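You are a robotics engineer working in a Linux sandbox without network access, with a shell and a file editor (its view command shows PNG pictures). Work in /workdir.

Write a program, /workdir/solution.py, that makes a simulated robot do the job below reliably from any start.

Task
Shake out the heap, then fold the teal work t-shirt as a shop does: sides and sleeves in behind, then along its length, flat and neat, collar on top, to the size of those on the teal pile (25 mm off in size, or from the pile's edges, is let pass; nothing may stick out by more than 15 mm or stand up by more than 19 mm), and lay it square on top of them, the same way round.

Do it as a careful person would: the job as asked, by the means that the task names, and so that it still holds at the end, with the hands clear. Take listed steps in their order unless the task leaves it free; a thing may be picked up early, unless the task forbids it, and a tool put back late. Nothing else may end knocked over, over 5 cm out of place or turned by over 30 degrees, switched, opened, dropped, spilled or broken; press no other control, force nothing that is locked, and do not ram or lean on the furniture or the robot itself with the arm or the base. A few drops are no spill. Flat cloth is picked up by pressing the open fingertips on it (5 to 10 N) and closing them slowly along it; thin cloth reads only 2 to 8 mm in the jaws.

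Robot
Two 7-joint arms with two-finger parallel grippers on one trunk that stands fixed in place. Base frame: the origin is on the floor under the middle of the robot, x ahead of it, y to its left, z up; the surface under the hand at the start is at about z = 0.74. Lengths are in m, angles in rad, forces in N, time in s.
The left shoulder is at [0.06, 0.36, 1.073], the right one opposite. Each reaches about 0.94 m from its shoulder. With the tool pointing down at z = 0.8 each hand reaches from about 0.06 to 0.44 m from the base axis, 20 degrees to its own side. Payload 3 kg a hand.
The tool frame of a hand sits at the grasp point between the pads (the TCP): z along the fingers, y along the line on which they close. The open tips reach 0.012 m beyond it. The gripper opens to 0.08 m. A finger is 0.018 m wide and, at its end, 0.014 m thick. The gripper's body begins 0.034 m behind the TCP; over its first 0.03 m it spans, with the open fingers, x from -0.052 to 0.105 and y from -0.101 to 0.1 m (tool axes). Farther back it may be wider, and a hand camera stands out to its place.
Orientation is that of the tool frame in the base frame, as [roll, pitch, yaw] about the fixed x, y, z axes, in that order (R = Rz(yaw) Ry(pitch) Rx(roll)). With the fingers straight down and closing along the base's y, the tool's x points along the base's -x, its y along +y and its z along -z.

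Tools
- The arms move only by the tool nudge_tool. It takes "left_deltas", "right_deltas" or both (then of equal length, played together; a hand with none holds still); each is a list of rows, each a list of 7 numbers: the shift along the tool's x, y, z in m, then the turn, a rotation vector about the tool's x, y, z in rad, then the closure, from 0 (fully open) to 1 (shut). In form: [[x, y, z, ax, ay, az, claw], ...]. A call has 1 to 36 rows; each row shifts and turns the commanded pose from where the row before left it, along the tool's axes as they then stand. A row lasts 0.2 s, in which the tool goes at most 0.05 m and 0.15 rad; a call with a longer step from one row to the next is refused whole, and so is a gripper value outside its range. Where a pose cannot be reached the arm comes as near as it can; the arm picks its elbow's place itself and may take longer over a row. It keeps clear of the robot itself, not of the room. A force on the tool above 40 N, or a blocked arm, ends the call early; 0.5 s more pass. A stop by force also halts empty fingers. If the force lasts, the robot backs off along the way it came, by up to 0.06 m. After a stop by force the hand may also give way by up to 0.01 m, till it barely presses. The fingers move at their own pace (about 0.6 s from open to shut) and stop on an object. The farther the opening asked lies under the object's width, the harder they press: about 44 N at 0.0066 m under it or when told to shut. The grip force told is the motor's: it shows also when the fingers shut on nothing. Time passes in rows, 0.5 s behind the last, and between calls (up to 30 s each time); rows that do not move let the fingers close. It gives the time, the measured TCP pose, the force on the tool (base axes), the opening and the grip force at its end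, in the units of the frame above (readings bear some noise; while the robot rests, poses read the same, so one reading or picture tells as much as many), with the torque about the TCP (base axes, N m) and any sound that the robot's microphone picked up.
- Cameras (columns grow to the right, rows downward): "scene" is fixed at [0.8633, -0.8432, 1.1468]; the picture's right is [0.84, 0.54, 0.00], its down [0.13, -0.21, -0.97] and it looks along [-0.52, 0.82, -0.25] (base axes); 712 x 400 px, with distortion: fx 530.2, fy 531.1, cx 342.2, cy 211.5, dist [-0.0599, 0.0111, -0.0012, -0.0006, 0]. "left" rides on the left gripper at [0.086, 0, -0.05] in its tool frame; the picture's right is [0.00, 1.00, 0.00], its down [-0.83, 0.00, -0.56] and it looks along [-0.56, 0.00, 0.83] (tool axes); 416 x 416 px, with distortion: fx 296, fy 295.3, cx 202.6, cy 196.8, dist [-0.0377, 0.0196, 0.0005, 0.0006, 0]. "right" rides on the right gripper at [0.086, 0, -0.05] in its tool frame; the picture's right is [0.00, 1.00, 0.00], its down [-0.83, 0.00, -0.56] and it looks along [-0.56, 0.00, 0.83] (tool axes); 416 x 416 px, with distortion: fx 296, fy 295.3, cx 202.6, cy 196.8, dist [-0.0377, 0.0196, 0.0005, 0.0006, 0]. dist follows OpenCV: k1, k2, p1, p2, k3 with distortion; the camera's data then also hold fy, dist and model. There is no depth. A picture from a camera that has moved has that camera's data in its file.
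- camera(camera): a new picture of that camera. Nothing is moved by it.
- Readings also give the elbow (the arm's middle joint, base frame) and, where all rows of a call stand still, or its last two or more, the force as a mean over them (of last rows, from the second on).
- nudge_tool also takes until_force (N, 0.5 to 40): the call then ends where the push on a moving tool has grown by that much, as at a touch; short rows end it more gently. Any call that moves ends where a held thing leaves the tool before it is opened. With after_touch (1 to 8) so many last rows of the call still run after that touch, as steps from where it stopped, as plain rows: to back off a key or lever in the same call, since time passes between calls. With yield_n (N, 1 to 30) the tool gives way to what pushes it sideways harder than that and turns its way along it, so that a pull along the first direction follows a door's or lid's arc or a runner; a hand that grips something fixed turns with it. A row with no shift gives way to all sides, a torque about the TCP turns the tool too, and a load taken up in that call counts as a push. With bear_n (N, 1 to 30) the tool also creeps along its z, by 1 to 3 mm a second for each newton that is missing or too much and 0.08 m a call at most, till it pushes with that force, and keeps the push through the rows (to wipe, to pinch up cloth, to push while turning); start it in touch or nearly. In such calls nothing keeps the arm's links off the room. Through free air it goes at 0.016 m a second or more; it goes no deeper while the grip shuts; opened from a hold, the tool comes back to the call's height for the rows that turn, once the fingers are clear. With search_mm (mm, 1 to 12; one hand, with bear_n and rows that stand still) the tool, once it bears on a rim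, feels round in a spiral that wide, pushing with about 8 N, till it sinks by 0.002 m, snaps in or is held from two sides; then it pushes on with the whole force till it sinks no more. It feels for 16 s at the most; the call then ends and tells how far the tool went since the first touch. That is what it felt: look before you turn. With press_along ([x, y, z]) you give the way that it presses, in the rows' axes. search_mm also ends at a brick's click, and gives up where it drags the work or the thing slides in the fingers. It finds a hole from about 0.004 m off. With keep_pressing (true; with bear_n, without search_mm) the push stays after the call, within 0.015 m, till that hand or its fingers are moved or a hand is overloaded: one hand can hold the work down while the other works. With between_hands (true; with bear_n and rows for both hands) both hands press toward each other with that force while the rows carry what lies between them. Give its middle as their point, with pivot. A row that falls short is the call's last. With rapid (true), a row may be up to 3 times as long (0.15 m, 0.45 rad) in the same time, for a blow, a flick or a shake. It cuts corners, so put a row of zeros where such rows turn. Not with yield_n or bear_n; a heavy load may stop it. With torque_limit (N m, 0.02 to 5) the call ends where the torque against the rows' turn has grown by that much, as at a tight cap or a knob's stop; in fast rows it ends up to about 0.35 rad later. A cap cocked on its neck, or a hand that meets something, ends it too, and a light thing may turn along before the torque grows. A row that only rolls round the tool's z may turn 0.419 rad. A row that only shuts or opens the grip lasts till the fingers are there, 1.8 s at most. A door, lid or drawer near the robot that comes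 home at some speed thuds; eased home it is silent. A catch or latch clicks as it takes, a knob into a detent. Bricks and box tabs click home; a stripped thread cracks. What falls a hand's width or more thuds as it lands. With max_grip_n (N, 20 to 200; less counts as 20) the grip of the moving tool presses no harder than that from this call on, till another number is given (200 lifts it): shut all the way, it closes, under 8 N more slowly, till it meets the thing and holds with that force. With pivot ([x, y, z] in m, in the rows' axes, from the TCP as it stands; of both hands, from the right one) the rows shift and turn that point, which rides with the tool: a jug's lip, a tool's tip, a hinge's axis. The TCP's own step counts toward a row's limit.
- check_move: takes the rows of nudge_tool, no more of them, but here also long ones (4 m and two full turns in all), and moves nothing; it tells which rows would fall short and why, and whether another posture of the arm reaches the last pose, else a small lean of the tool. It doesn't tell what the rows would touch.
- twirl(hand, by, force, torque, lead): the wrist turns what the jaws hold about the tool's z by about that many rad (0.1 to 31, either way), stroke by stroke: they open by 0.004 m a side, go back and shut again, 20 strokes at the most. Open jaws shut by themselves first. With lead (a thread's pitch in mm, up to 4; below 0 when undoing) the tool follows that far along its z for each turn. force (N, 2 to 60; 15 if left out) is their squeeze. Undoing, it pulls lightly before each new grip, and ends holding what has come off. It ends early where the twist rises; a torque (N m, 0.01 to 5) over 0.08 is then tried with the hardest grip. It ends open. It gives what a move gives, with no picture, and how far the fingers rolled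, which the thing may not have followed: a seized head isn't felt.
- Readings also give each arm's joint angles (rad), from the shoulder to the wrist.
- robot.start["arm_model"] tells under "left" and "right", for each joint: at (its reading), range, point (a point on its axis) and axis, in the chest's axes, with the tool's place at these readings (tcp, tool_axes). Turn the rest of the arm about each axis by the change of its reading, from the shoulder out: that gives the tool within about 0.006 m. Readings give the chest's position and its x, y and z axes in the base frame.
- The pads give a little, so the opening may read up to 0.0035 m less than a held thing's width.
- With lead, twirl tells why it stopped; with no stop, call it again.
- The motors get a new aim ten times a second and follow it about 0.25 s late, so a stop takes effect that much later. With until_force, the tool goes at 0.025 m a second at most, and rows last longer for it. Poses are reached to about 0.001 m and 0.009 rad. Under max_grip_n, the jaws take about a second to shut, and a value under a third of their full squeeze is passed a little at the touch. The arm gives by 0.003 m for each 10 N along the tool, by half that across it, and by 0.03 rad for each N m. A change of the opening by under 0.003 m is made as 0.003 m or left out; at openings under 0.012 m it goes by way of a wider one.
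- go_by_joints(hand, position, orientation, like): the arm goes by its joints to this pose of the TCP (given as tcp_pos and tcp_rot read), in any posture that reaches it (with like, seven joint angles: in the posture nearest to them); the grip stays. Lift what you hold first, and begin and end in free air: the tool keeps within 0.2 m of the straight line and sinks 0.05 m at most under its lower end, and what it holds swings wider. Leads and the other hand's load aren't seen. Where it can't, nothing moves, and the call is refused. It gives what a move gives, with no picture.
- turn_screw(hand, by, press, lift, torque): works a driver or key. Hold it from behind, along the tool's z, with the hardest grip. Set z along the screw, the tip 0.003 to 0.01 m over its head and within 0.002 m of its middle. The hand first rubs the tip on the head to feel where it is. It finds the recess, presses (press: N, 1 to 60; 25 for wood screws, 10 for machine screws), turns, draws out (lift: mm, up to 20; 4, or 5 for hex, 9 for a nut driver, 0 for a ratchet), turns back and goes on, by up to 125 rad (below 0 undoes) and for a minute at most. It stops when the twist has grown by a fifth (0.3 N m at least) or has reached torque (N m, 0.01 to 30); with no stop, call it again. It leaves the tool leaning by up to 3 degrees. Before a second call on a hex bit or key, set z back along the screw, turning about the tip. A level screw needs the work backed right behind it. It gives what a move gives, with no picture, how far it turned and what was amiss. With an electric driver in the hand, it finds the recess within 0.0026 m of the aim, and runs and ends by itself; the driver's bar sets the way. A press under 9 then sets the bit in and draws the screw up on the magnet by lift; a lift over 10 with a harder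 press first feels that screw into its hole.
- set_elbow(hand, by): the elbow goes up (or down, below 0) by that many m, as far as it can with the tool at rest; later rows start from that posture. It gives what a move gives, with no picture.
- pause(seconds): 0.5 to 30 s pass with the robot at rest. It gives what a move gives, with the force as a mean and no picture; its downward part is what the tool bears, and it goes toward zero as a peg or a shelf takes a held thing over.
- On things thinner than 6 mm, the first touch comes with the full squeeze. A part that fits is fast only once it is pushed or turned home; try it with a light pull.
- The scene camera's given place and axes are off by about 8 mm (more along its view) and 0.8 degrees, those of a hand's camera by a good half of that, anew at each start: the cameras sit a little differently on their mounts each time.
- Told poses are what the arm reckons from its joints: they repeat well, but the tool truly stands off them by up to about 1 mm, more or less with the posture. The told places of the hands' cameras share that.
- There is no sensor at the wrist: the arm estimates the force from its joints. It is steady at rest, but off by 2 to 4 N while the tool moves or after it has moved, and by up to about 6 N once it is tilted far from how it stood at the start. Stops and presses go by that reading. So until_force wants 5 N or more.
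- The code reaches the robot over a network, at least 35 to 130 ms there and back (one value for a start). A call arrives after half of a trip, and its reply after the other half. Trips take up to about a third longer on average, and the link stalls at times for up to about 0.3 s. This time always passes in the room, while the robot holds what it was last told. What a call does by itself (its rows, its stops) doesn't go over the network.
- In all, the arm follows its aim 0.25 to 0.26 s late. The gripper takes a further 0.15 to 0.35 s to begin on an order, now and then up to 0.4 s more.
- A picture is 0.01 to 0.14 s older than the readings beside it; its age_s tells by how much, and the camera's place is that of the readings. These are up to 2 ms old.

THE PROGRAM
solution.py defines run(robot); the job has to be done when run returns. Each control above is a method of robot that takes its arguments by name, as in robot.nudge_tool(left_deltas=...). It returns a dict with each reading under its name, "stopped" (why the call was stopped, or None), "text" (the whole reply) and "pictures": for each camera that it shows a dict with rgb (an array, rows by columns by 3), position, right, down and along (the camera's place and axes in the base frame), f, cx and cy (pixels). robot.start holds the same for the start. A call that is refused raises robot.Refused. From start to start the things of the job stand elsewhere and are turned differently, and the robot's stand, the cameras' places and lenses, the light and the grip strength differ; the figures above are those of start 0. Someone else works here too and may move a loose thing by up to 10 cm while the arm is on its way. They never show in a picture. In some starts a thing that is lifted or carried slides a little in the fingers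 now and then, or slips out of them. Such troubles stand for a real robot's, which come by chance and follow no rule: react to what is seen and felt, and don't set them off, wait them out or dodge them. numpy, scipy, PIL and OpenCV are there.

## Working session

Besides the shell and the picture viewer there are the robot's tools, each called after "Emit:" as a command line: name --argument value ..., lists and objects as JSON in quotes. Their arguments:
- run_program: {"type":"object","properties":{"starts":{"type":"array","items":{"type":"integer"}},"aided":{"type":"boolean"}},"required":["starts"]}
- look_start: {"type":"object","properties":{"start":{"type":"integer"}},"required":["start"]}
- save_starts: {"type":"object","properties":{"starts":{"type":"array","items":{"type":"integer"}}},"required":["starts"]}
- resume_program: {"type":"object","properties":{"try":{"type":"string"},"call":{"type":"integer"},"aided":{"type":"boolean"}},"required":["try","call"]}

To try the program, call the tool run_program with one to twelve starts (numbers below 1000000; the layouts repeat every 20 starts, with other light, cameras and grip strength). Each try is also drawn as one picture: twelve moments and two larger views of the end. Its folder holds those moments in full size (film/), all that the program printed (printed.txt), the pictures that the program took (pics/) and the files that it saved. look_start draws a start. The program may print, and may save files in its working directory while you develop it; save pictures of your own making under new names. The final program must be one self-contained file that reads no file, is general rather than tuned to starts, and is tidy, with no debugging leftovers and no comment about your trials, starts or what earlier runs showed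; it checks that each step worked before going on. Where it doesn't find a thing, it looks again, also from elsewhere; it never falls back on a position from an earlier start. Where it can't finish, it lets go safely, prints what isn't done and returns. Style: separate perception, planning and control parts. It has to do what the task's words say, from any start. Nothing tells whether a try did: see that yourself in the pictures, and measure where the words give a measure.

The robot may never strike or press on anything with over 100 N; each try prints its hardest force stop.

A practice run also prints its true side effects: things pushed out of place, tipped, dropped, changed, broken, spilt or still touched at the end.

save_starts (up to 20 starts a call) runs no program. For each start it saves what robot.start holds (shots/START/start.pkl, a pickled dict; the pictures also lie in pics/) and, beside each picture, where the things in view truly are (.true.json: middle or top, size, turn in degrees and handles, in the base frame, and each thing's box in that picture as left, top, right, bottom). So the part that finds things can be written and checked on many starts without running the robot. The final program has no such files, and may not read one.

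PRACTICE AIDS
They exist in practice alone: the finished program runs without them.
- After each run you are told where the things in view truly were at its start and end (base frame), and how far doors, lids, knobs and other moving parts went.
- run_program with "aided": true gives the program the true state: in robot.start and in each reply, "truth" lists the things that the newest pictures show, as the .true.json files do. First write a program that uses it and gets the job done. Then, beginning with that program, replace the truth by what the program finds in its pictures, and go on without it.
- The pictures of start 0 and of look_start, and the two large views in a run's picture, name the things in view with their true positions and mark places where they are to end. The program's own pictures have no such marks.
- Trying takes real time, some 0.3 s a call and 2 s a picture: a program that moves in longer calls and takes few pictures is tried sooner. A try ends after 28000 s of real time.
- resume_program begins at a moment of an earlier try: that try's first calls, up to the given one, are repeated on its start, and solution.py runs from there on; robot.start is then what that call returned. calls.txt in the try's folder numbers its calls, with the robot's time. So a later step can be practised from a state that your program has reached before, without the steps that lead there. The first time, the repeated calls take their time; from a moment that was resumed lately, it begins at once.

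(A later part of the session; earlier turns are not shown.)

```bash
cd /workdir; cat src/2_see.py
```

```text
# ---------------------------------------------------------------- perception

CELL = 0.002
MAP_ORIGIN = vec(0.14, -1.12)
MAP_SHAPE = (500, 780)
MAP_POINTS = MAP_ORIGIN + CELL * np.stack(np.indices(MAP_SHAPE), -1)
ON_TABLE = (abs(MAP_POINTS[..., 0] - 0.68) < 0.4) & (MAP_POINTS[..., 1] < 0.17)
MOUNT_SPREAD = vec(0.004, 0.004, 0.004, 0.008, 0.008, 0.008)
PILE_TOP = 0.785
HEM = (0.40, 0.54)
SHIRT_LENGTH = 0.68
LET_PASS, STICK_OUT, STAND_UP = 0.025, 0.015, 0.019


def at_height(points, z):
    points = np.asarray(points, float)
    return np.concatenate([points, np.full(points.shape[:-1] + (1,), z)], -1)


def cells(points):
    """Map columns and rows of table points, in OpenCV's order."""
    return ((np.asarray(points) - MAP_ORIGIN) / CELL)[..., ::-1]


def disc(radius):
    size = 2 * int(round(radius)) + 1
    return cv2.getStructuringElement(cv2.MORPH_ELLIPSE, (size, size))


def opened(mask, radius):
    return cv2.morphologyEx(mask.astype(np.uint8), cv2.MORPH_OPEN, disc(radius)) > 0


def blur(image, sigma):
    return cv2.GaussianBlur(image.astype(np.float32), (0, 0), sigma)


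def edge_gap(mask):
    """A function that tells how far table points lie inside the outline of a mask."""
    mask = mask.astype(np.uint8)
    gap = CELL * (cv2.distanceTransform(mask, cv2.DIST_L2, 5) - cv2.distanceTransform(1 - mask, cv2.DIST_L2, 5))
    return lambda points: map_coordinates(gap, cells(points).T[::-1], order=1, mode="nearest")


class View:
    """One picture with its camera model and its cloth pixels."""

    def __init__(self, picture, mount=np.zeros(6)):
        self.rgb = np.asarray(picture["rgb"])
        self.told_eye = np.asarray(picture["position"], float)
        self.told_axes = np.array([picture["right"], picture["down"], picture["along"]], float)
        self.focal = vec(picture["f"], picture.get("fy", picture["f"]))
        self.centre = vec(picture["cx"], picture["cy"])
        self.dist = np.array(picture.get("dist", [0] * 5), float)
        self.remount(mount)
        red, green, blue = cv2.split(blur(self.rgb, 0.7))
        self.cloth = (green - red > 0.14 * (green + red) + 2) & (green > 0.85 * blue)
        rows, columns = np.indices(self.cloth.shape)
        self.clear = (rows < self.centre[1] + 0.26 * self.focal[1]) | (abs(columns - self.centre[0]) < 0.27 * self.focal[0])

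    def remount(self, mount):
        """Correct the told camera place by a shift and a turn in the camera's own axes."""
        self.eye = self.told_eye + mount[:3] @ self.told_axes
        self.axes = Rotation.from_rotvec(mount[3:]).as_matrix().T @ self.told_axes

    def project(self, points):
        local = (np.asarray(points, float) - self.eye) @ self.axes.T
        depth = np.maximum(local[..., 2], 1e-6)
        x, y = local[..., 0] / depth, local[..., 1] / depth
        k1, k2, p1, p2, k3 = self.dist
        r2 = np.minimum(x * x + y * y, 2.0)
        gain = 1 + r2 * (k1 + r2 * (k2 + r2 * k3))
        u = x * gain + 2 * p1 * x * y + p2 * (r2 + 2 * x * x)
        v = y * gain + p1 * (r2 + 2 * y * y) + 2 * p2 * x * y
        return np.clip(self.centre + self.focal * np.stack([u, v], -1), -3000, 3000)

    def on_plane(self, pixels, z):
        matrix = np.eye(3)
        matrix[[0, 1], [0, 1]], matrix[:2, 2] = self.focal, self.centre
        flat = cv2.undistortPoints(np.asarray(pixels, float).reshape(-1, 1, 2), matrix, self.dist)
        rays = at_height(flat[:, 0], 1.0) @ self.axes
        return self.eye[:2] + rays[:, :2] * (z - self.eye[2]) / rays[:, 2:]

    def sample(self, image, points):
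        """The image's values at a two-dimensional array of points in space."""
        pixels = self.project(points).astype(np.float32)
        return cv2.remap(image.astype(np.float32), pixels[..., 0], pixels[..., 1], cv2.INTER_LINEAR)

    def from_above(self, image, z):
        return self.sample(image, at_height(MAP_POINTS, z))

    def beside(self, pile):
        """The pixels that do not show the pile."""
        box = np.concatenate([at_height(pile.corners(0.012), z) for z in (TABLE, PILE_TOP + 0.005)])
        hidden = np.zeros(self.cloth.shape, np.uint8)
        if ((box - self.eye) @ self.axes[2]).min() > 0.05:
            cv2.fillConvexPoly(hidden, cv2.convexHull(self.project(box).astype(np.int32)), 1)
        return hidden == 0

    def grain(self):
        """The fine pattern of the table top on the map, and where it can be seen."""
        bare = cv2.erode((self.clear & ~self.cloth).astype(np.uint8), disc(5))
        seen = (self.from_above(bare, TABLE) > 0.99) & ON_TABLE
        shade = self.from_above(np.log(self.rgb.mean(2) + 8), TABLE)
        fine, broad = (blur(shade * seen, sigma) / (blur(seen, sigma) + 1e-6) for sigma in (0.9, 5))
        return np.clip(fine - broad, -0.06, 0.06) * seen, seen


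def match_grain(first, second, search):
    """Places of the table top that two grain maps both show: (place, place, weight matrix)."""
    half = 28
    for row in range(half + search, MAP_SHAPE[0] - half - search, half):
        for column in range(half + search, MAP_SHAPE[1] - half - search, half):
            inner = np.s_[row - half:row + half + 1, column - half:column + half + 1]
            outer = np.s_[row - half - search:row + half + search + 1, column - half - search:column + half + search + 1]
            if (first[1][inner] & second[1][inner]).mean() < 0.7:
                continue
            score = cv2.matchTemplate(second[0][outer], first[0][inner], cv2.TM_CCOEFF_NORMED)
            _, best, _, (c, r) = cv2.minMaxLoc(score)
            if best < 0.4 or min(r, c) < 1 or max(r, c) >= 2 * search:
                continue
            near = score[r - 1:r + 2, c - 1:c + 2]
            slope = vec(near[2, 1] - near[0, 1], near[1, 2] - near[1, 0]) / 2
            bend = np.maximum(2 * best - vec(near[2, 1] + near[0, 1], near[1, 2] + near[1, 0]), 1e-3)
            shift = vec(r, c) - search + slope / bend
            yield MAP_POINTS[row, column], MAP_POINTS[row, column] + CELL * shift, np.sqrt(bend / 0.2)


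def calibrate(views):
    """The mount correction under which the views of one camera agree on the table's grain."""
    mount = np.zeros(6)
    for search in (16, 5):
        grains = [view.grain() for view in views]
        pairs = []
        for i, j in zip(*np.triu_indices(len(views), 1)):
            found = list(match_grain(grains[i], grains[j], search))
            if found:
                a, b, weights = map(np.array, zip(*found))
                pairs.append((views[i], views[i].project(at_height(a, TABLE)),
                              views[j], views[j].project(at_height(b, TABLE)), weights))

        def misfit(trial):
            for view in views:
                view.remount(trial)
            gaps = [((one.on_plane(p, TABLE) - two.on_plane(q, TABLE)) * w).ravel() for one, p, two, q, w in pairs]
            return np.concatenate(gaps + [0.001 * trial / MOUNT_SPREAD])

        for scale in (0.004, 0.0007):
            mount = least_squares(misfit, mount, loss="cauchy", f_scale=scale, x_scale=MOUNT_SPREAD).x
        r = misfit(mount)
        dbg('calib', mount[:3] * 1e3, np.degrees(mount[3:]), [len(p[1]) for p in pairs], np.percentile(abs(r), [50, 80]) * 1e3)  #DEV
    return mount


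class Rectangle(Frame):
    """A folded shirt or the pile, seen from above; the origin is its middle."""

    def __init__(self, origin, turn, length, width):
        super().__init__(origin, turn)
        self.length, self.width = length, width

    def outside(self, points):
        """How far points lie beyond the edges."""
        v, u = self.coords(points)
        return np.maximum(abs(v) - self.length / 2, abs(u) - self.width / 2)

    def moved_to(self, frame):
        return Rectangle(frame.origin, frame.turn, self.length, self.width)

    def corners(self, margin=0.0):
        return self.point(vec(-1, -1, 1, 1) * (self.length / 2 + margin),
                          vec(-1, 1, 1, -1) * (self.width / 2 + margin))


class Patch:
    """A connected piece of cloth on the table map."""

    def __init__(self, mask):
        contours, _ = cv2.findContours(mask.astype(np.uint8), cv2.RETR_EXTERNAL, cv2.CHAIN_APPROX_NONE)
        contour = max(contours, key=len)
        self.mask = cv2.drawContours(np.zeros(MAP_SHAPE, np.uint8), [contour], -1, 1, -1) > 0
        self.outline = MAP_ORIGIN + CELL * contour[:, 0, ::-1]
        self.points = MAP_POINTS[self.mask]
        self.area = len(self.points) * CELL ** 2
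        self.middle = self.points.mean(0)

    def inward(self, place, radius=0.06):
        near = self.points[np.linalg.norm(self.points - place, axis=1) < radius]
        return unit(near.mean(0) - place)

    def tip(self, way):
        """The end that lies farthest along a direction."""
        reach = self.points @ way
        return self.points[reach > reach.max() - 0.005].mean(0)

    def lobes(self):
        """Places on the outline, those that stick out most first."""
        kernel = disc(0.1 / CELL).astype(np.float32)
        filled = cv2.filter2D(self.mask.astype(np.float32), -1, kernel / kernel.sum())
        columns, rows = np.round(cells(self.outline)).astype(int).T
        found = []
        for place in self.outline[np.argsort(filled[rows, columns])]:
            if all(norm(place - other) > 0.08 for other in found):
                found.append(place)
        return found


def patches(mask, least=0.004):
    """The pieces of a mask, the largest first."""
    clean = cv2.morphologyEx(opened(mask, 1).astype(np.uint8), cv2.MORPH_CLOSE, disc(2))
    _, labels, stats, _ = cv2.connectedComponentsWithStats(clean)
    order = 1 + np.argsort(-stats[1:, cv2.CC_STAT_AREA])
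    return [Patch(labels == k) for k in order if stats[k, cv2.CC_STAT_AREA] * CELL ** 2 > least]


def find_shirt(views, pile, z=TABLE + 0.005):
    """The largest piece of cloth beside the pile that no view shows as bare table."""
    cloth, bare = np.zeros((2, *MAP_SHAPE), bool)
    for view in views:
        cloth |= view.from_above(view.cloth & view.beside(pile), z) > 0.5
        bare |= view.from_above(~view.cloth & view.clear & view.beside(pile), z) > 0.5
    found = patches(cloth & ~bare, 0.001)
    return found[0] if found else None


def find_pile(view):
    """The piece of cloth that fills its bounding rectangle best."""
    best, best_fill = None, 0.88
    for patch in patches(view.from_above(view.cloth, PILE_TOP) > 0.5, 0.05):
        middle, size, degrees = cv2.minAreaRect(patch.outline.astype(np.float32))
        turn = wrap(rad(degrees) + (QUARTER if size[1] > size[0] else 0), np.pi)
        fill = patch.area / (size[0] * size[1])
        if fill > best_fill:
            best, best_fill = Rectangle(middle, turn, max(size), min(size)), fill
    return best


def track_pile(view, pile):
    """The pile near its last known place, also where the shirt lies against it."""
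    step, half = 0.004, 0.28
    grid = step * (np.stack(np.indices((201, 201)), -1) - 100)
    seen = view.sample(view.cloth, at_height(pile.origin + grid, PILE_TOP))
    count = int(half / step)
    local = grid[100 - count:101 + count, 100 - count:101 + count]
    best = (0.6, pile)
    for turn in pile.turn + rad(np.arange(-30, 31, 2)):
        outside = pile.moved_to(Frame((0, 0), turn)).outside(local)
        inner, outer = (outside < 0) & (outside > -0.04), (outside > 0) & (outside < 0.04)
        template = (inner / inner.sum() - outer / outer.sum()).astype(np.float32)
        _, score, _, (column, row) = cv2.minMaxLoc(cv2.matchTemplate(seen, template, cv2.TM_CCORR))
        if score > best[0]:
            best = (score, pile.moved_to(Frame(pile.origin + grid[row + count, column + count], turn)))
    return fit_edges(view, best[1])


def fit_edges(view, pile):
    """The pile set exactly on its three straight edges."""
    gap, share = edge_gap(view.from_above(view.cloth, PILE_TOP) > 0.5), np.linspace(-0.4, 0.4, 15)
    v = pile.length * np.concatenate([share - 0.04, share - 0.04, np.full(15, -0.5)])
    u = pile.width * np.concatenate([np.full(15, 0.5), np.full(15, -0.5), share])
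    start = vec(*pile.origin, pile.turn)
    fit = least_squares(lambda step: gap(Frame(start[:2] + step[:2], start[2] + step[2]).point(v, u)), np.full(3, 1e-3),
                        bounds=(-vec(0.02, 0.02, 0.07), vec(0.02, 0.02, 0.07)), loss="cauchy", f_scale=0.004, diff_step=0.2)
    return pile.moved_to(Frame(start[:2] + fit.x[:2], start[2] + fit.x[2]))


def hanging_length(view, pile, grip):
    """How far the cloth hangs down from a grip, seen from the side."""
    normal = unit(grip[:2] - view.eye[:2])
    drop, aside = np.meshgrid(np.arange(0.05, 0.9, 0.004), np.arange(-0.25, 0.25, 0.004), indexing="ij")
    sheet = np.dstack([grip[:2] + aside[..., None] * perp(normal), grip[2] - drop])
    seen = (view.sample(view.cloth & view.beside(pile), sheet) > 0.5).astype(np.uint8)
    count, labels, stats, _ = cv2.connectedComponentsWithStats(seen)
    if count < 2:
        return 0.0
    rows, columns = np.nonzero(labels == 1 + np.argmax(stats[1:, cv2.CC_STAT_AREA]))
    if drop[rows.min(), 0] > 0.25:
        return 0.0
    unsure = view.sample(view.cloth | ~view.beside(pile), sheet) > 0.5
    below = unsure[rows.max():, columns[rows > rows.max() - 3]].any(1)
    return float(drop[rows.max() + np.argmin(np.append(below, False)) - 1, 0])


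def find_hem(patch):
    """The two square corners of a straight far edge, by hand; None if the hem does not lie out."""
    corners = {hand: patch.tip(unit(vec(1, SIDE[hand]))) for hand in HANDS}
    edge = corners["left"] - corners["right"]
    frame = Frame((corners["left"] + corners["right"]) / 2, angle(edge) - QUARTER)
    v, u = frame.coords(patch.points)
    behind = (v > -0.16) & (abs(u) < norm(edge) / 2)
    filled = behind.sum() * CELL ** 2 / max(0.16 * norm(edge), 1e-9)
    beside = ((v > -0.16) & (abs(u) > norm(edge) / 2 + 0.04)).sum() * CELL ** 2
    dbg('hem?', norm(edge), filled, v.max(), beside)  #DEV
    return corners if HEM[0] < norm(edge) < HEM[1] and filled > 0.88 and v.max() < 0.03 and beside < 0.002 else None


def find_collar(patch):
    """The frame of the collar's notch in the outline, with v into the cloth; None if there is no such notch."""
    gap, outline = edge_gap(patch.mask), patch.outline
    u = np.linspace(-0.13, 0.13, 53)
    v = np.interp(abs(u), [0, 0.03, 0.055, 0.077, 0.092, 0.13], [0, -0.003, -0.009, -0.02, -0.004, 0.011])

    def misfit(trial):
        return gap(Frame(trial[:2], trial[2]).point(v, u))

    ahead, behind = np.roll(outline, -25, 0), np.roll(outline, 25, 0)
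    trials = sorted((vec(*place, angle(perp(way))) for place, way in zip(outline[::3], (ahead - behind)[::3])),
                    key=lambda trial: norm(misfit(trial)))
    best = min((least_squares(misfit, trial, diff_step=1e-3) for trial in trials[:6]), key=lambda fit: fit.cost)
    dbg('collar', best.x, np.std(best.fun) * 1000)  #DEV
    return Frame(best.x[:2], best.x[2]) if np.std(best.fun) < 0.0042 else None


def shows_front(view, collar, z):
    """Whether the dark seam of the deep front neckline curves behind a collar (v into the cloth)."""
    millimetres = np.meshgrid(np.arange(150), np.arange(-140, 140), indexing="ij")
    points = at_height(collar.point(*np.array(millimetres) / 1000), z)
    shade = view.sample(np.log(view.rgb.mean(2) + 8), points)
    darker = gaussian_filter(shade, (5, 1.5)) - gaussian_filter(shade, 1.5)
    seam = np.clip(darker / 0.02, -1, 1) * (blur(view.sample(view.cloth, points), 3) > 0.97)
    u, depths, middles = np.arange(-55, 56, 2), np.arange(55, 120)[:, None, None], np.arange(80, 201, 2)[:, None]
    curves = [np.round(bend * u ** 2 + tilt * u).astype(int) for bend in (0.0075, 0.0095, 0.0115) for tilt in np.linspace(-0.2, 0.2, 5)]
    scores = [np.min([third.mean(-1) for third in np.array_split(seam[depths - curve, middles + u], 3, -1)], 0) for curve in curves]
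    dbg('neckline', np.max(scores))  #DEV
    return np.max(scores) > 0.53


def fit_body(patch, guess):
    """The frame of a shirt or strip that lies flat: origin in the middle of the hem, v away from the collar."""
    frame = guess
    for _ in range(3):
        v, u = frame.coords(patch.points)
        hem = np.percentile(v, 99)
        levels = hem - np.arange(0.05, 0.36, 0.02)
        spans = np.array([(u[band].min(), u[band].max()) for band in (abs(v - level) < 0.01 for level in levels) if band.any()])
        if len(spans) < len(levels):
            raise Trouble("the shirt does not lie out at full length")
        slope, offset = np.polyfit(levels, spans.mean(1), 1)
        frame = Frame(frame.point(hem, offset + slope * hem), frame.turn + np.arctan(slope))
    hem = end_of(patch, frame)
    return Rectangle(frame.point(hem, 0), frame.turn, hem - frame.coords(patch.points)[0].min(),
                     float(np.median(np.ptp(spans, axis=1))))


def end_of(patch, frame):
    """How far along the frame the middle of the cloth reaches."""
    v, u = frame.coords(patch.points)
    return float(np.median([v[abs(u - level) < 0.01].max(initial=-1) for level in np.linspace(-0.1, 0.1, 11)]))


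def edge_at(patch, frame, level, side):
    """How far to one side the cloth reaches at a level along the frame."""
    v, u = frame.coords(patch.points)
    return float((side * u[abs(v - level) < 0.012]).max(initial=0))


def upper_half(patch, strip):
    """The strip's frame, set on the middle line of the half that will lie on top."""
    levels = np.arange(-0.575, -0.29, 0.025)
    middles = [(edge_at(patch, strip, v, 1) - edge_at(patch, strip, v, -1)) / 2 for v in levels]
    slope, offset = theilslopes(middles, levels, method="joint")[:2]
    return Frame(strip.point(0, offset), strip.turn + np.arctan(slope))


def sleeve_end(patch, body, side, hand):
    """The outermost place (v, u) of a sleeve that lies on the table within a hand's reach."""
    v, u = body.coords(patch.points)
    inside = ((cv2.erode(patch.mask.astype(np.uint8), disc(8)) > 0) & ON_TABLE)[patch.mask]
    near = np.linalg.norm(patch.points - SHOULDER[hand][:2], axis=1) < REACH[1] - 0.01
    best = np.argmax(np.where(inside & near, side * u - 2 * (v + 0.82 * body.length) ** 2, -np.inf))
    return v[best], side * u[best]


def fit_packet(patch, strip):
    """The frame of the folded shirt: origin in the middle of its fold, v away from the collar."""
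    end = end_of(patch, strip)
    left, right = (side * edge_at(patch, strip, end - 0.03, side) for side in (1, -1))
    return Rectangle(strip.point(end, (left + right) / 2), strip.turn, SHIRT_LENGTH + end, left - right)


def smoothest(costs):
    """The level of each cell that costs least when steps between neighbours cost as well."""
    total, steps = np.zeros_like(costs), -0.05 * abs(np.arange(-12, 13))[:, None]
    for axis in (1, 2):
        for way in (1, -1):
            lines = np.moveaxis(costs, axis, 0)[::way].copy()
            for before, line in zip(lines, lines[1:]):
                line += np.minimum(grey_erosion(before, structure=steps, mode="nearest") - before.min(0), 0.9)
            total += np.moveaxis(lines[::way], 0, axis)
    return total.argmin(0)


class Relief:
    """What lies on the pile, in the pile's frame: its height is where several views agree on the weave."""

    def __init__(self, views, pile):
        self.v, self.u = np.meshgrid(np.arange(-0.25, 0.25, CELL), np.arange(-0.21, 0.21, CELL), indexing="ij")
        places, levels = pile.point(self.v, self.u), PILE_TOP + np.arange(-0.02, 0.08, 0.001)
        shades, costs = [blur(np.log(view.rgb.mean(2) + 6), 0.6) for view in views], []
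        for z in levels:
            weaves = [view.sample(shade, at_height(places, z)) for view, shade in zip(views, shades)]
            weaves = [weave - blur(weave, 4) for weave in weaves]
            common = np.mean([weave / np.sqrt(blur(weave ** 2, 4) + 1e-5) for weave in weaves], 0)
            costs.append(-1.3 * blur(common ** 2, 4))
        best = smoothest(np.array(costs)).astype(np.uint8)
        fine, broad = levels[cv2.medianBlur(best, 5)], levels[cv2.medianBlur(best, 25)]
        z = np.where(abs(fine - broad) < 0.018, fine, broad)
        cloth = np.all([view.sample(view.cloth, np.dstack([places, z])) > 0.5 for view in views], 0)
        self.cloth, self.raised = opened(cloth, 4), opened(cloth & (z > PILE_TOP + 0.009), 4)
        self.height = blur((z - PILE_TOP) * self.raised, 1.5)
        self.cover = self.raised & (pile.outside(places) < 0)
        self.area = self.cover.sum() * CELL ** 2
        self.level = float(np.median(self.height[self.raised])) if self.area else 0.0
        collar = Frame(pile.point(pile.length / 2 + 0.008, 0), pile.turn + np.pi)
        self.face_up = any(shows_front(view, collar, PILE_TOP + 0.012) for view in views[:2])

    def edge(self, level, side):
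        return float((side * self.u[self.raised & (abs(self.v - level) < 0.01)]).max(initial=0))

    def end(self, way):
        return float(np.median([(way * self.v[self.raised & (abs(self.u - u) < 0.01)]).max(initial=0)
                                for u in np.linspace(-0.1, 0.1, 9)]))

    def bumps(self, least):
        """Places (v, u, height) that stand at least so far over the rest, the highest first."""
        left, found = self.height.copy(), []
        while left.max() > self.level + least:
            top = np.unravel_index(left.argmax(), left.shape)
            found.append((self.v[top], self.u[top], left[top]))
            left[np.hypot(self.v - self.v[top], self.u - self.u[top]) < 0.05] = 0
        return found

    def core(self):
        """The place (v, u, height) that lies deepest within the cloth on the pile."""
        depth = cv2.distanceTransform(self.cover.astype(np.uint8), cv2.DIST_L2, 5)
        best = np.unravel_index(depth.argmax(), depth.shape)
        return self.v[best], self.u[best], self.height[best]

    def faults(self, pile, share=1):
        """What keeps the shirt from lying neatly on the pile, within a share of the tolerances."""
        half, let_pass = pile.width / 2, share * LET_PASS
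        edges = {side: np.array([self.edge(v, side) for v in np.linspace(-0.14, 0.1, 7)]) for side in (1, -1)}
        bulge = max((side * self.u[self.cloth]).max(initial=0) - max(np.median(edges[side]), half) for side in edges)
        off = max(abs(np.median(part) + 0.003 - half) for edge in edges.values() for part in np.array_split(edge, 2))
        far = self.v[self.cloth].max(initial=0) - pile.length / 2
        dbg('faults', 1000 * vec(bulge, off, self.end(-1) - pile.length / 2, self.end(1) - pile.length / 2, far, self.level, self.height.max() - self.level))  #DEV
        checks = {"its collar is not on top": not self.face_up,
                  "its sides are off the pile's edges": off > let_pass,
                  "its fold is off the pile's edge": abs(self.end(-1) - pile.length / 2) > let_pass,
                  "its collar is off the pile's edge": far > 0.01 + let_pass or self.end(1) < pile.length / 2 - 0.07,
                  "something sticks out": bulge > share * STICK_OUT,
                  "something stands up": bool(self.bumps(share * STAND_UP))}
        return [fault for fault, found in checks.items() if found]
```

```bash
cd /workdir; cat dev/mock.py; cat dev/r5.py; ls runs | tail -8
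```

```text
# mock.py RUNDIR: dry run of solution.py on stored pictures, with kinematics
import sys,os,glob,pickle,tempfile
RUN=os.path.abspath(sys.argv[1])
exec(open('/workdir/dev/ik.py').read())
class Refused(Exception): pass
class Mock:
    Refused=Refused
    def __init__(s):
        s.q={h:np.array(AM[h]['at'],float) for h in HANDS}; s.p={};s.R={};s.c={h:0 for h in HANDS}; s.t=0; s.F={h:0 for h in HANDS}
        for h in HANDS: s.p[h],s.R[h]=fk(h,s.q[h])[:2]
        s.used={}; s.start=dict(s.read(),pictures={})
    def read(s):
        r=dict(clock=s.t,text='clock: ',stopped=None)
        for h in HANDS: r.update({h+'_tcp_pos':list(s.p[h]),h+'_tcp_rot':list(Rotation.from_matrix(s.R[h]).as_euler('xyz')),h+'_gripper_width':max(.004,.08*(1-s.c[h])),h+'_contact_force':[0,0,s.F[h]],h+'_joint angles':list(s.q[h])})
        return r
    def nudge_tool(s,left_deltas=None,right_deltas=None,**o):
        n=0
        for h,rows in (('left',left_deltas),('right',right_deltas)):
            if rows is None: continue
            assert 1<=len(rows)<=36 and n in (0,len(rows)); n=len(rows); worst=0
            for r in rows:
                r=np.array(r); assert norm(r[:3])<=.05*(3 if o.get('rapid') else 1) and 0<=r[6]<=1
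                s.p[h]=s.p[h]+s.R[h]@r[:3]; s.R[h]=s.R[h]@Rotation.from_rotvec(r[3:6]).as_matrix(); s.c[h]=r[6]
                y,l=yaw_and_lean(s.R[h]); s.q[h],e=ik(h,vec(*s.p[h],y,*l),s.q[h]); worst=max(worst,e)
            if worst>.004:
                f=sys._getframe(1); nm=[]
                while f and len(nm)<7: nm.append(f.f_code.co_name); f=f.f_back
                print('IK',h,round(worst,3),s.p[h],s.q[h],nm[3:])
            s.F[h]=7 if 'bear_n' in o else 0
            if 'bear_n' in o and s.p[h][2]<.78: s.p[h][2]=.753
        s.t+=.2*n+.6; return s.read()
    def go_by_joints(s,hand,position,orientation,like):
        y,l=yaw_and_lean(s.R[hand]); s.q[hand],e=ik(hand,vec(*s.p[hand],y,*l),like); s.t+=2; return s.read()
    def camera(s,camera):
        f=sys._getframe(1)
        while f.f_code.co_name in ('call','look','<listcomp>','<dictcomp>','camera'): f=f.f_back
        name=f.f_code.co_name
        if name=='look_at_pile':
            f=f.f_back
            while f.f_code.co_name=='<listcomp>': f=f.f_back
            alt=f.f_code.co_name
            if alt=='inspect' and not glob.glob(f'{RUN}/p*_inspect_*'): alt='dev_stereo'
            if glob.glob(f'{RUN}/p*_{alt}_{camera}.pkl'): name=alt
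        key=(name,camera)
        fs=sorted(glob.glob(f'{RUN}/p*_{name}_{camera}.pkl')) or sorted(glob.glob(f'{RUN}/p*_survey_right.pkl'))[:1]
        k=s.used.get(key,0); s.used[key]=k+1
        pass
        if name in ('dev_stereo','inspect'): k%=len(fs)
        return dict(s.read(),pictures={camera:pickle.load(open(fs[min(k,len(fs)-1)],'rb'))})
os.makedirs('/tmp/mock',exist_ok=True); os.chdir('/tmp/mock'); [os.remove(f) for f in glob.glob('*')]
G={}; exec(compile(open('/workdir/solution.py').read(),'solution.py','exec'),G); m=Mock(); G['run'](m); print('clock',m.t)
# r5.py RUN [stage..]: relief at each inspection
exec(open('/workdir/dev/st.py').read().split("if __name__=='__main__':\n    n=")[0])
ns=[int(a) for a in sys.argv[1].split(',')]; stages=[int(a) for a in sys.argv[2].split(',')] if sys.argv[2:] else [0]; ims=[];lab=[]
for d in [d for n in ns for d in runs(n)]:
    if sys.argv[3:] and sid(d) not in sys.argv[3:]: continue
    F=sorted(glob.glob(d+'/p*_inspect_right.pkl')); L=pk(d+'/d*_laid.pkl')
    var=[l for l in open(d+'/log.txt') if 'variant' in l]; var=dict(re.findall(r'(\w+): ([-\d.]+)',var[0])) if var else {}
    print(sid(d),{k:var[k] for k in var if k in os.environ.get('K','taper,dump').split(',')})
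    N=len(F)//max(len(L),1)
    for k in range(len(L)):
        R=F[N*k:N*k+N]; p=Rectangle(*L[k]['pile']); vs=[view_of(d,f) for f in R]; r=Relief(vs,p)
        if r.area<0.03: print('   bare',r.area); continue
        t=[q for q in pickle.load(open(R[-1],'rb'))['truth'] or [] if 'work' in q['name']]
        oc=np.array(p.coords(np.array(t[0]['own_corners']))).T if t else []
        lv=(-.14,-.05,.04,.12)
        print('  ',k,'L',[int(1000*r.edge(l,1)) for l in lv],'R',[int(1000*r.edge(l,-1)) for l in lv],'near',round(-1000*r.end(-1)),'far',int(1000*r.v[r.cloth].max()),'h',np.round(1000*np.percentile(r.height[r.raised],[50,99.5,100])),*([] if not t else ['top',round(t[0]['top_z']*1000-785),np.round(oc*1000).astype(int).tolist()]))
        dbg=lambda t,a:print('      bulge off near end far level bump',np.round(a),end=' '); print(r.faults(p)); dbg=lambda *a,**k:None
        if k not in stages and -1 not in stages: continue
        if -1 in stages and lab and lab[-1].split('.')[0].split()[1]==sid(d): del ims[-2:],lab[-2:]
        rgb=vs[-1].sample(vs[-1].rgb,np.dstack([p.point(r.v,r.u),PILE_TOP+np.where(r.cloth,r.height,.01)]))
        for im in (bright(rgb),paint(r.height,r.cloth,0,.05)):
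            im=cv2.resize(im,None,fx=1.25,fy=1.25); px=lambda v,u:(int((u+.21)*625),int((v+.25)*625)); cv2.rectangle(im,px(-p.length/2,-p.width/2),px(p.length/2,p.width/2),(255,255,255),1); ims.append(im); lab.append(f'{os.path.basename(d)[:3]} {sid(d)}.{k}')
            for j,c in enumerate(oc): cv2.circle(im,px(*c),3,(255,0,255) if j<2 else (255,255,0),-1)
show(ims,6,labels=lab)
039_start105
039_start106
039_start107
039_start108
039_start109
039_start110
039_start111
040_start100
```

```bash
cd /workdir; cp -r src src_old7; grep -h "other arm" runs/039_start101/log.txt | head -5; grep -h "other arm" runs/039_start108/log.txt | head -5; grep -c "other arm" runs/039_*/log.txt; grep -n -B12 -A6 "40" runs/039_start106/log.txt | grep -n -B14 -A6 "force on" | head -60
```

```text
#124 withdraw<stack t=309.0 real=2074 stopped in row 16 (left hand): the arm was blocked (arm near the other arm); the commanded pose is now the measured one 
  * TROUBLE stopped in row 16 (left hand): the arm was blocked (arm near the other arm); the commanded pose is now the measured one
#125 let_go<put_down t=310.6 real=2075 stopped in row 6 (left hand): the arm was blocked (arm near the other arm); the commanded pose is now the measured one 
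    NOTE left hand out of reach, approached as far as the arm can: row 1 (row 1: the arm would meet the other arm; short by 0.047 m and 0.07 rad)
    NOTE left hand out of reach, approached as far as the arm can: row 1 (row 1: the arm would meet the other arm; short by 0.05 m and 0.14 rad)
    NOTE left hand out of reach, approached as far as the arm can: row 1 (row 1: the arm would meet the other arm; short by 0.047 m and 0.07 rad)
    NOTE left hand out of reach, approached as far as the arm can: row 1 (row 1: the arm would meet the other arm; short by 0.05 m and 0.14 rad)
    NOTE left hand out of reach, approached as far as the arm can: row 1 (row 1: the arm would meet the other arm; short by 0.05 m and 0.157 rad)
    NOTE left hand out of reach, approached as far as the arm can: row 1 (row 1: the arm would meet the other arm; short by 0.05 m and 0.157 rad)
    NOTE left hand out of reach, approached as far as the arm can: row 1 (row 1: the arm would meet the other arm; short by 0.05 m and 0.157 rad)
runs/039_start100/log.txt:0
runs/039_start101/log.txt:55
runs/039_start102/log.txt:0
runs/039_start103/log.txt:0
runs/039_start104/log.txt:0
runs/039_start105/log.txt:0
runs/039_start106/log.txt:21
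runs/039_start107/log.txt:0
runs/039_start108/log.txt:143
runs/039_start109/log.txt:2
runs/039_start110/log.txt:0
runs/039_start111/log.txt:0
72---
73-80-  * collar [ 0.64  -0.34   2.342] 1.615
74-81-  * neckline 0.099 7
75-82-  * diagonal right True True left
76-83-  * tip left [0.786 0.019] [-0.835 -0.55 ]
77-84-#36 pinch<pinch_tip t=68.2 real=522  
78-85-    l p=[0.768 0.008 0.76 ] F=[0.7, -0.5, 1.7] w=0.05 q=[0.6, 1.3, -0.3, 0.8, 0.3, 1.1, -0.6]
79-86-#37 touch_down<pinch t=69.6 real=537  
80-87-    l p=[0.768 0.008 0.756] F=[-1.0, 0.2, 5.6] w=0.05 q=[0.6, 1.3, -0.3, 0.7, 0.3, 1.1, -0.6]
81-88-#38 pinch<pinch_tip t=75.2 real=600  
82-89-    l p=[0.769 0.007 0.756] F=[-0.8, -1.6, 7.0] w=0.0046 q=[0.6, 1.3, -0.3, 0.7, 0.3, 1.1, -0.6]
83-90-#39 carry<show_hem t=79.4 real=649  
84-91-    l p=[0.622 0.165 1.317] F=[-1.8, -1.5, 0.7] w=0.0043 q=[0.8, 0.2, -0.6, 1.2, 0.1, 1.7, 0.3] 
85-92:    r p=[ 0.62  -0.406  1.319] F=[-0.6, -0.3, 0.4] w=0.0035 q=[0.3, 0.1, -0.4, 1.3, 0.0, 1.7, -0.1]
86:93:#40 tighten<show_hem t=82.6 real=676 stopped in row 2 (left hand): the force on the tool changed by as much as was asked; the commanded pose now lies on the row's line, as far along as the tool got 
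87-94-    l p=[0.622 0.221 1.317] F=[-1.1, -4.2, -1.1] w=0.0046 q=[0.7, 0.1, -0.6, 1.3, 0.1, 1.7, 0.2] 
88-95-    r p=[ 0.619 -0.462  1.32 ] F=[0.3, 2.7, -0.7] w=0.0038 q=[0.2, 0.1, -0.4, 1.3, 0.0, 1.7, -0.2]
89-96-  * SHORT left 0.014 [ 0.622  0.235  1.317 -0.009  0.028 -0.009  1.   ]
90-97-  * SHORT right 0.013 [ 0.62  -0.476  1.319 -0.001  0.005 -0.004  1.   ]
91-98-  * apart 0.671
92-99-#41 carry<show_hem t=85.5 real=707  
--
344-448-#170 camera right
345-449-  * shirt [ 0.48  -0.465] 13.524 0.033
346-450:  * push [ 0.48  -0.465] 13.524 [ 0.503 -0.705] 9.140 [[[ 0.494 -0.585], -0.202], [[ 0.503 -0.705], 9.140]]
347-451-#171 push_board<return_board t=376.1 real=2322  
348-452-    r p=[ 0.496 -0.265  1.   ] F=[-0.9, -0.3, 0.0] w=0.0799 q=[-0.0, -0.1, 0.5, 2.4, -0.9, 1.2, -0.8]
349-453:  * unwind right [-0.005, -0.059, 0.511, 2.405, -0.855, 1.232, -0.819]
350-454-#172 unwind<push_board t=377.0 real=2323  
351-455-    r p=[ 0.496 -0.265  1.   ] F=[-1.3, -0.4, -0.5] w=0.0799 q=[-0.0, -0.1, 0.5, 2.4, -0.9, 1.2, -0.8]
352-456-#173 push_board<return_board t=378.8 real=2324  
353-457-    r p=[ 0.496 -0.265  0.78 ] F=[-1.7, -0.2, -0.4] w=0.0799 q=[-0.0, 0.6, 0.5, 2.3, -1.3, 1.2, -0.3]
354-458-#174 sink<push_board t=380.2 real=2325  
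355-459-    r p=[ 0.496 -0.265  0.758] F=[-0.3, -1.8, 0.2] w=0.0799 q=[0.0, 0.6, 0.4, 2.3, -1.3, 1.2, -0.3]
356-460-#175 touch_down<push_board t=381.6 real=2327  
357-461-    r p=[ 0.498 -0.27   0.754] F=[-1.9, 4.4, 8.5] w=0.0799 q=[0.0, 0.6, 0.4, 2.3, -1.3, 1.2, -0.3]
358:462:#176 push_board<return_board t=382.5 real=2327 stopped in row 1 (right hand): the force on the tool passed its limit at 40 N (the readings are from after the stop); the commanded pose is now the measured one 
359-463-    r p=[ 0.498 -0.275  0.754] F=[-1.0, -0.7, 0.2] w=0.0799 q=[-0.0, 0.6, 0.4, 2.3, -1.3, 1.2, -0.3]
360-464-#177 push_board<return_board t=383.3 real=2328  
361-465-    r p=[ 0.5   -0.279  0.758] F=[-0.8, -0.3, -1.9] w=0.0799 q=[-0.0, 0.6, 0.4, 2.3, -1.3, 1.1, -0.3]
362-466-#178 push_board<return_board t=387.6 real=2333  
363-467:    r p=[ 0.557 -0.409  0.756] F=[-0.9, -1.5, -1.5] w=0.0799 q=[-0.2, 0.6, 0.3, 2.2, -1.3, 1.1, -0.4]
364-468-#179 push_board<return_board t=389.0 real=2334  
--
437-585-  * shirt [ 0.51  -0.699] 9.743 0.218
438-586-  * collar [ 0.61   0.015 -2.507] 1.634
439-587-  * neckline 0.129 10
440-588-  * diagonal left True True right
441-589-  * tip right [ 0.706 -0.36 ] [-0.765  0.644]
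442-590-#228 pinch<pinch_tip t=509.1 real=2910  
443-591-    r p=[ 0.692 -0.344  0.759] F=[-0.5, 0.2, -0.6] w=0.05 q=[0.1, 0.7, -0.1, 1.9, 0.1, 0.6, -0.9]
444-592-#229 touch_down<pinch t=510.5 real=2916  
445-593-    r p=[ 0.692 -0.344  0.754] F=[-2.2, -2.0, 7.1] w=0.05 q=[0.1, 0.8, -0.1, 1.8, 0.1, 0.5, -0.9]
446-594:#230 pinch<pinch_tip t=516.1 real=2940  
447-595-    r p=[ 0.693 -0.343  0.754] F=[-2.1, 0.9, 7.7] w=0.0038 q=[0.1, 0.8, -0.1, 1.8, 0.1, 0.5, -0.9]
448-596-#231 carry<show_hem t=520.0 real=2956  
449-597-    l p=[0.62  0.167 1.319] F=[0.5, -0.7, 1.6] w=0.003 q=[0.5, 0.2, -0.2, 1.2, 0.0, 1.7, 0.3] 
450-598:    r p=[ 0.618 -0.404  1.316] F=[0.5, -0.2, -0.3] w=0.0038 q=[0.1, 0.1, -0.2, 1.3, 0.0, 1.7, -0.1]
451:599-#232 tighten<show_hem t=523.6 real=2969 stopped in row 2 (right hand): the force on the tool changed by as much as was asked; the commanded pose now lies on the row's line, as far along as the tool got 
452-600-    l p=[0.62  0.233 1.318] F=[-0.9, -5.4, 1.6] w=0.003 q=[0.4, 0.1, -0.2, 1.3, 0.0, 1.7, 0.2] 
```

```bash
cd /workdir; for s in 100 102 103 104 105 106 107 109 110 111; do echo == $s; grep -A2 -E "pinch<turn_onto_pile" runs/039_start$s/log.txt | grep -E "^    [lr] " | awk '{for(i=1;i<=NF;i++) if($i ~ /^w=/) printf "%s:%s ", $1,$i} END{print ""}'; grep -E "\* (TROUBLE|FAULTS|faults|returned)" runs/039_start$s/log.txt; done
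```

```text
== 100
l:w=0.0396 r:w=0.0403 l:w=0.005 r:w=0.0078 
  * faults [ 6.241  8.759  1.445 -4.555  5.445 23.429 10.082]
  * FAULTS []
  * returned [-9.875  4.233] -0.016
== 102
l:w=0.04 r:w=0.0403 l:w=0.0066 r:w=0.0079 
  * faults [  7.54    7.46    7.987 -12.013   7.987  25.11    9.56 ]
  * FAULTS []
  * returned [-6.683 -2.051] 2.444
== 103
l:w=0.0397 r:w=0.0401 l:w=0.0061 r:w=0.0078 
  * faults [ 2.863  6.137 -1.915 -3.915 10.085 24.872  8.946]
  * FAULTS []
  * returned [-11.56   3.59] -0.627
== 104
l:w=0.04 r:w=0.04 l:w=0.0074 r:w=0.008 
  * faults [-2.571  9.571  2.072 -1.928  6.072 24.037  8.393]
  * FAULTS []
  * returned [-6.156 -0.152] 1.103
== 105
l:w=0.0399 r:w=0.0399 l:w=0.0055 r:w=0.0065 
  * faults [-6.38   9.38  -7.574 -1.574 14.426 26.48  11.518]
  * FAULTS []
  * returned [ 3.224 -0.671] 0.942
== 106
l:w=0.04 r:w=0.0402 l:w=0.0062 r:w=0.007 l:w=0.04 r:w=0.04 l:w=0.0057 r:w=0.007 
  * TROUBLE the left hand did not get to its place
  * FAULTS [the shirt does not lie folded on the pile]
  * returned [ 5.371 -0.886] 1.813
  * faults [11.362  8.638  0.197 -9.803  0.197 23.955 10.342]
  * FAULTS []
  * returned [-3.519 -2.841] 1.491
== 107
l:w=0.0394 r:w=0.04 l:w=0.0064 r:w=0.007 l:w=0.0397 r:w=0.04 l:w=0.007 r:w=0.0061 
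  * TROUBLE the right hand cannot get at the shirt's tip
  * FAULTS [the shirt does not lie folded on the pile]
  * faults [ 14.     15.      2.    -14.      2.     24.846   6.682]
  * FAULTS [something sticks out]
  * returned [0.128 4.191] -0.034
  * faults [ 4.     8.     2.    -8.    14.    25.419  9.574]
  * FAULTS []
  * returned [-5.119 -0.881] 2.376
== 109
l:w=0.0398 r:w=0.0398 l:w=0.0018 r:w=0.0067 l:w=0.0405 r:w=0.0405 l:w=0.0044 r:w=0.0064 
  * faults [40.    28.103 -3.133 -1.133  6.867 25.757 11.43 ]
  * FAULTS [its sides are off the pile's edges, something sticks out]
  * returned [4.778 4.433] -0.121
  * faults [ 9.103 10.897 -1.133 -7.133  8.867 26.734 11.027]
  * FAULTS []
  * returned [-6.342  5.058] -0.199
== 110
l:w=0.04 r:w=0.04 l:w=0.0054 r:w=0.0064 
  * faults [ 7.     8.     0.    -4.     8.    23.285 10.52 ]
  * FAULTS []
  * returned [-7.995 -4.598] -1.895
== 111
l:w=0.0405 r:w=0.0401 l:w=0.0068 r:w=0.0082 
  * faults [-1.372  6.372  5.47  -8.53  11.47  25.213 10.274]
  * FAULTS []
  * returned [-8.623 -0.36 ] 1.360
```

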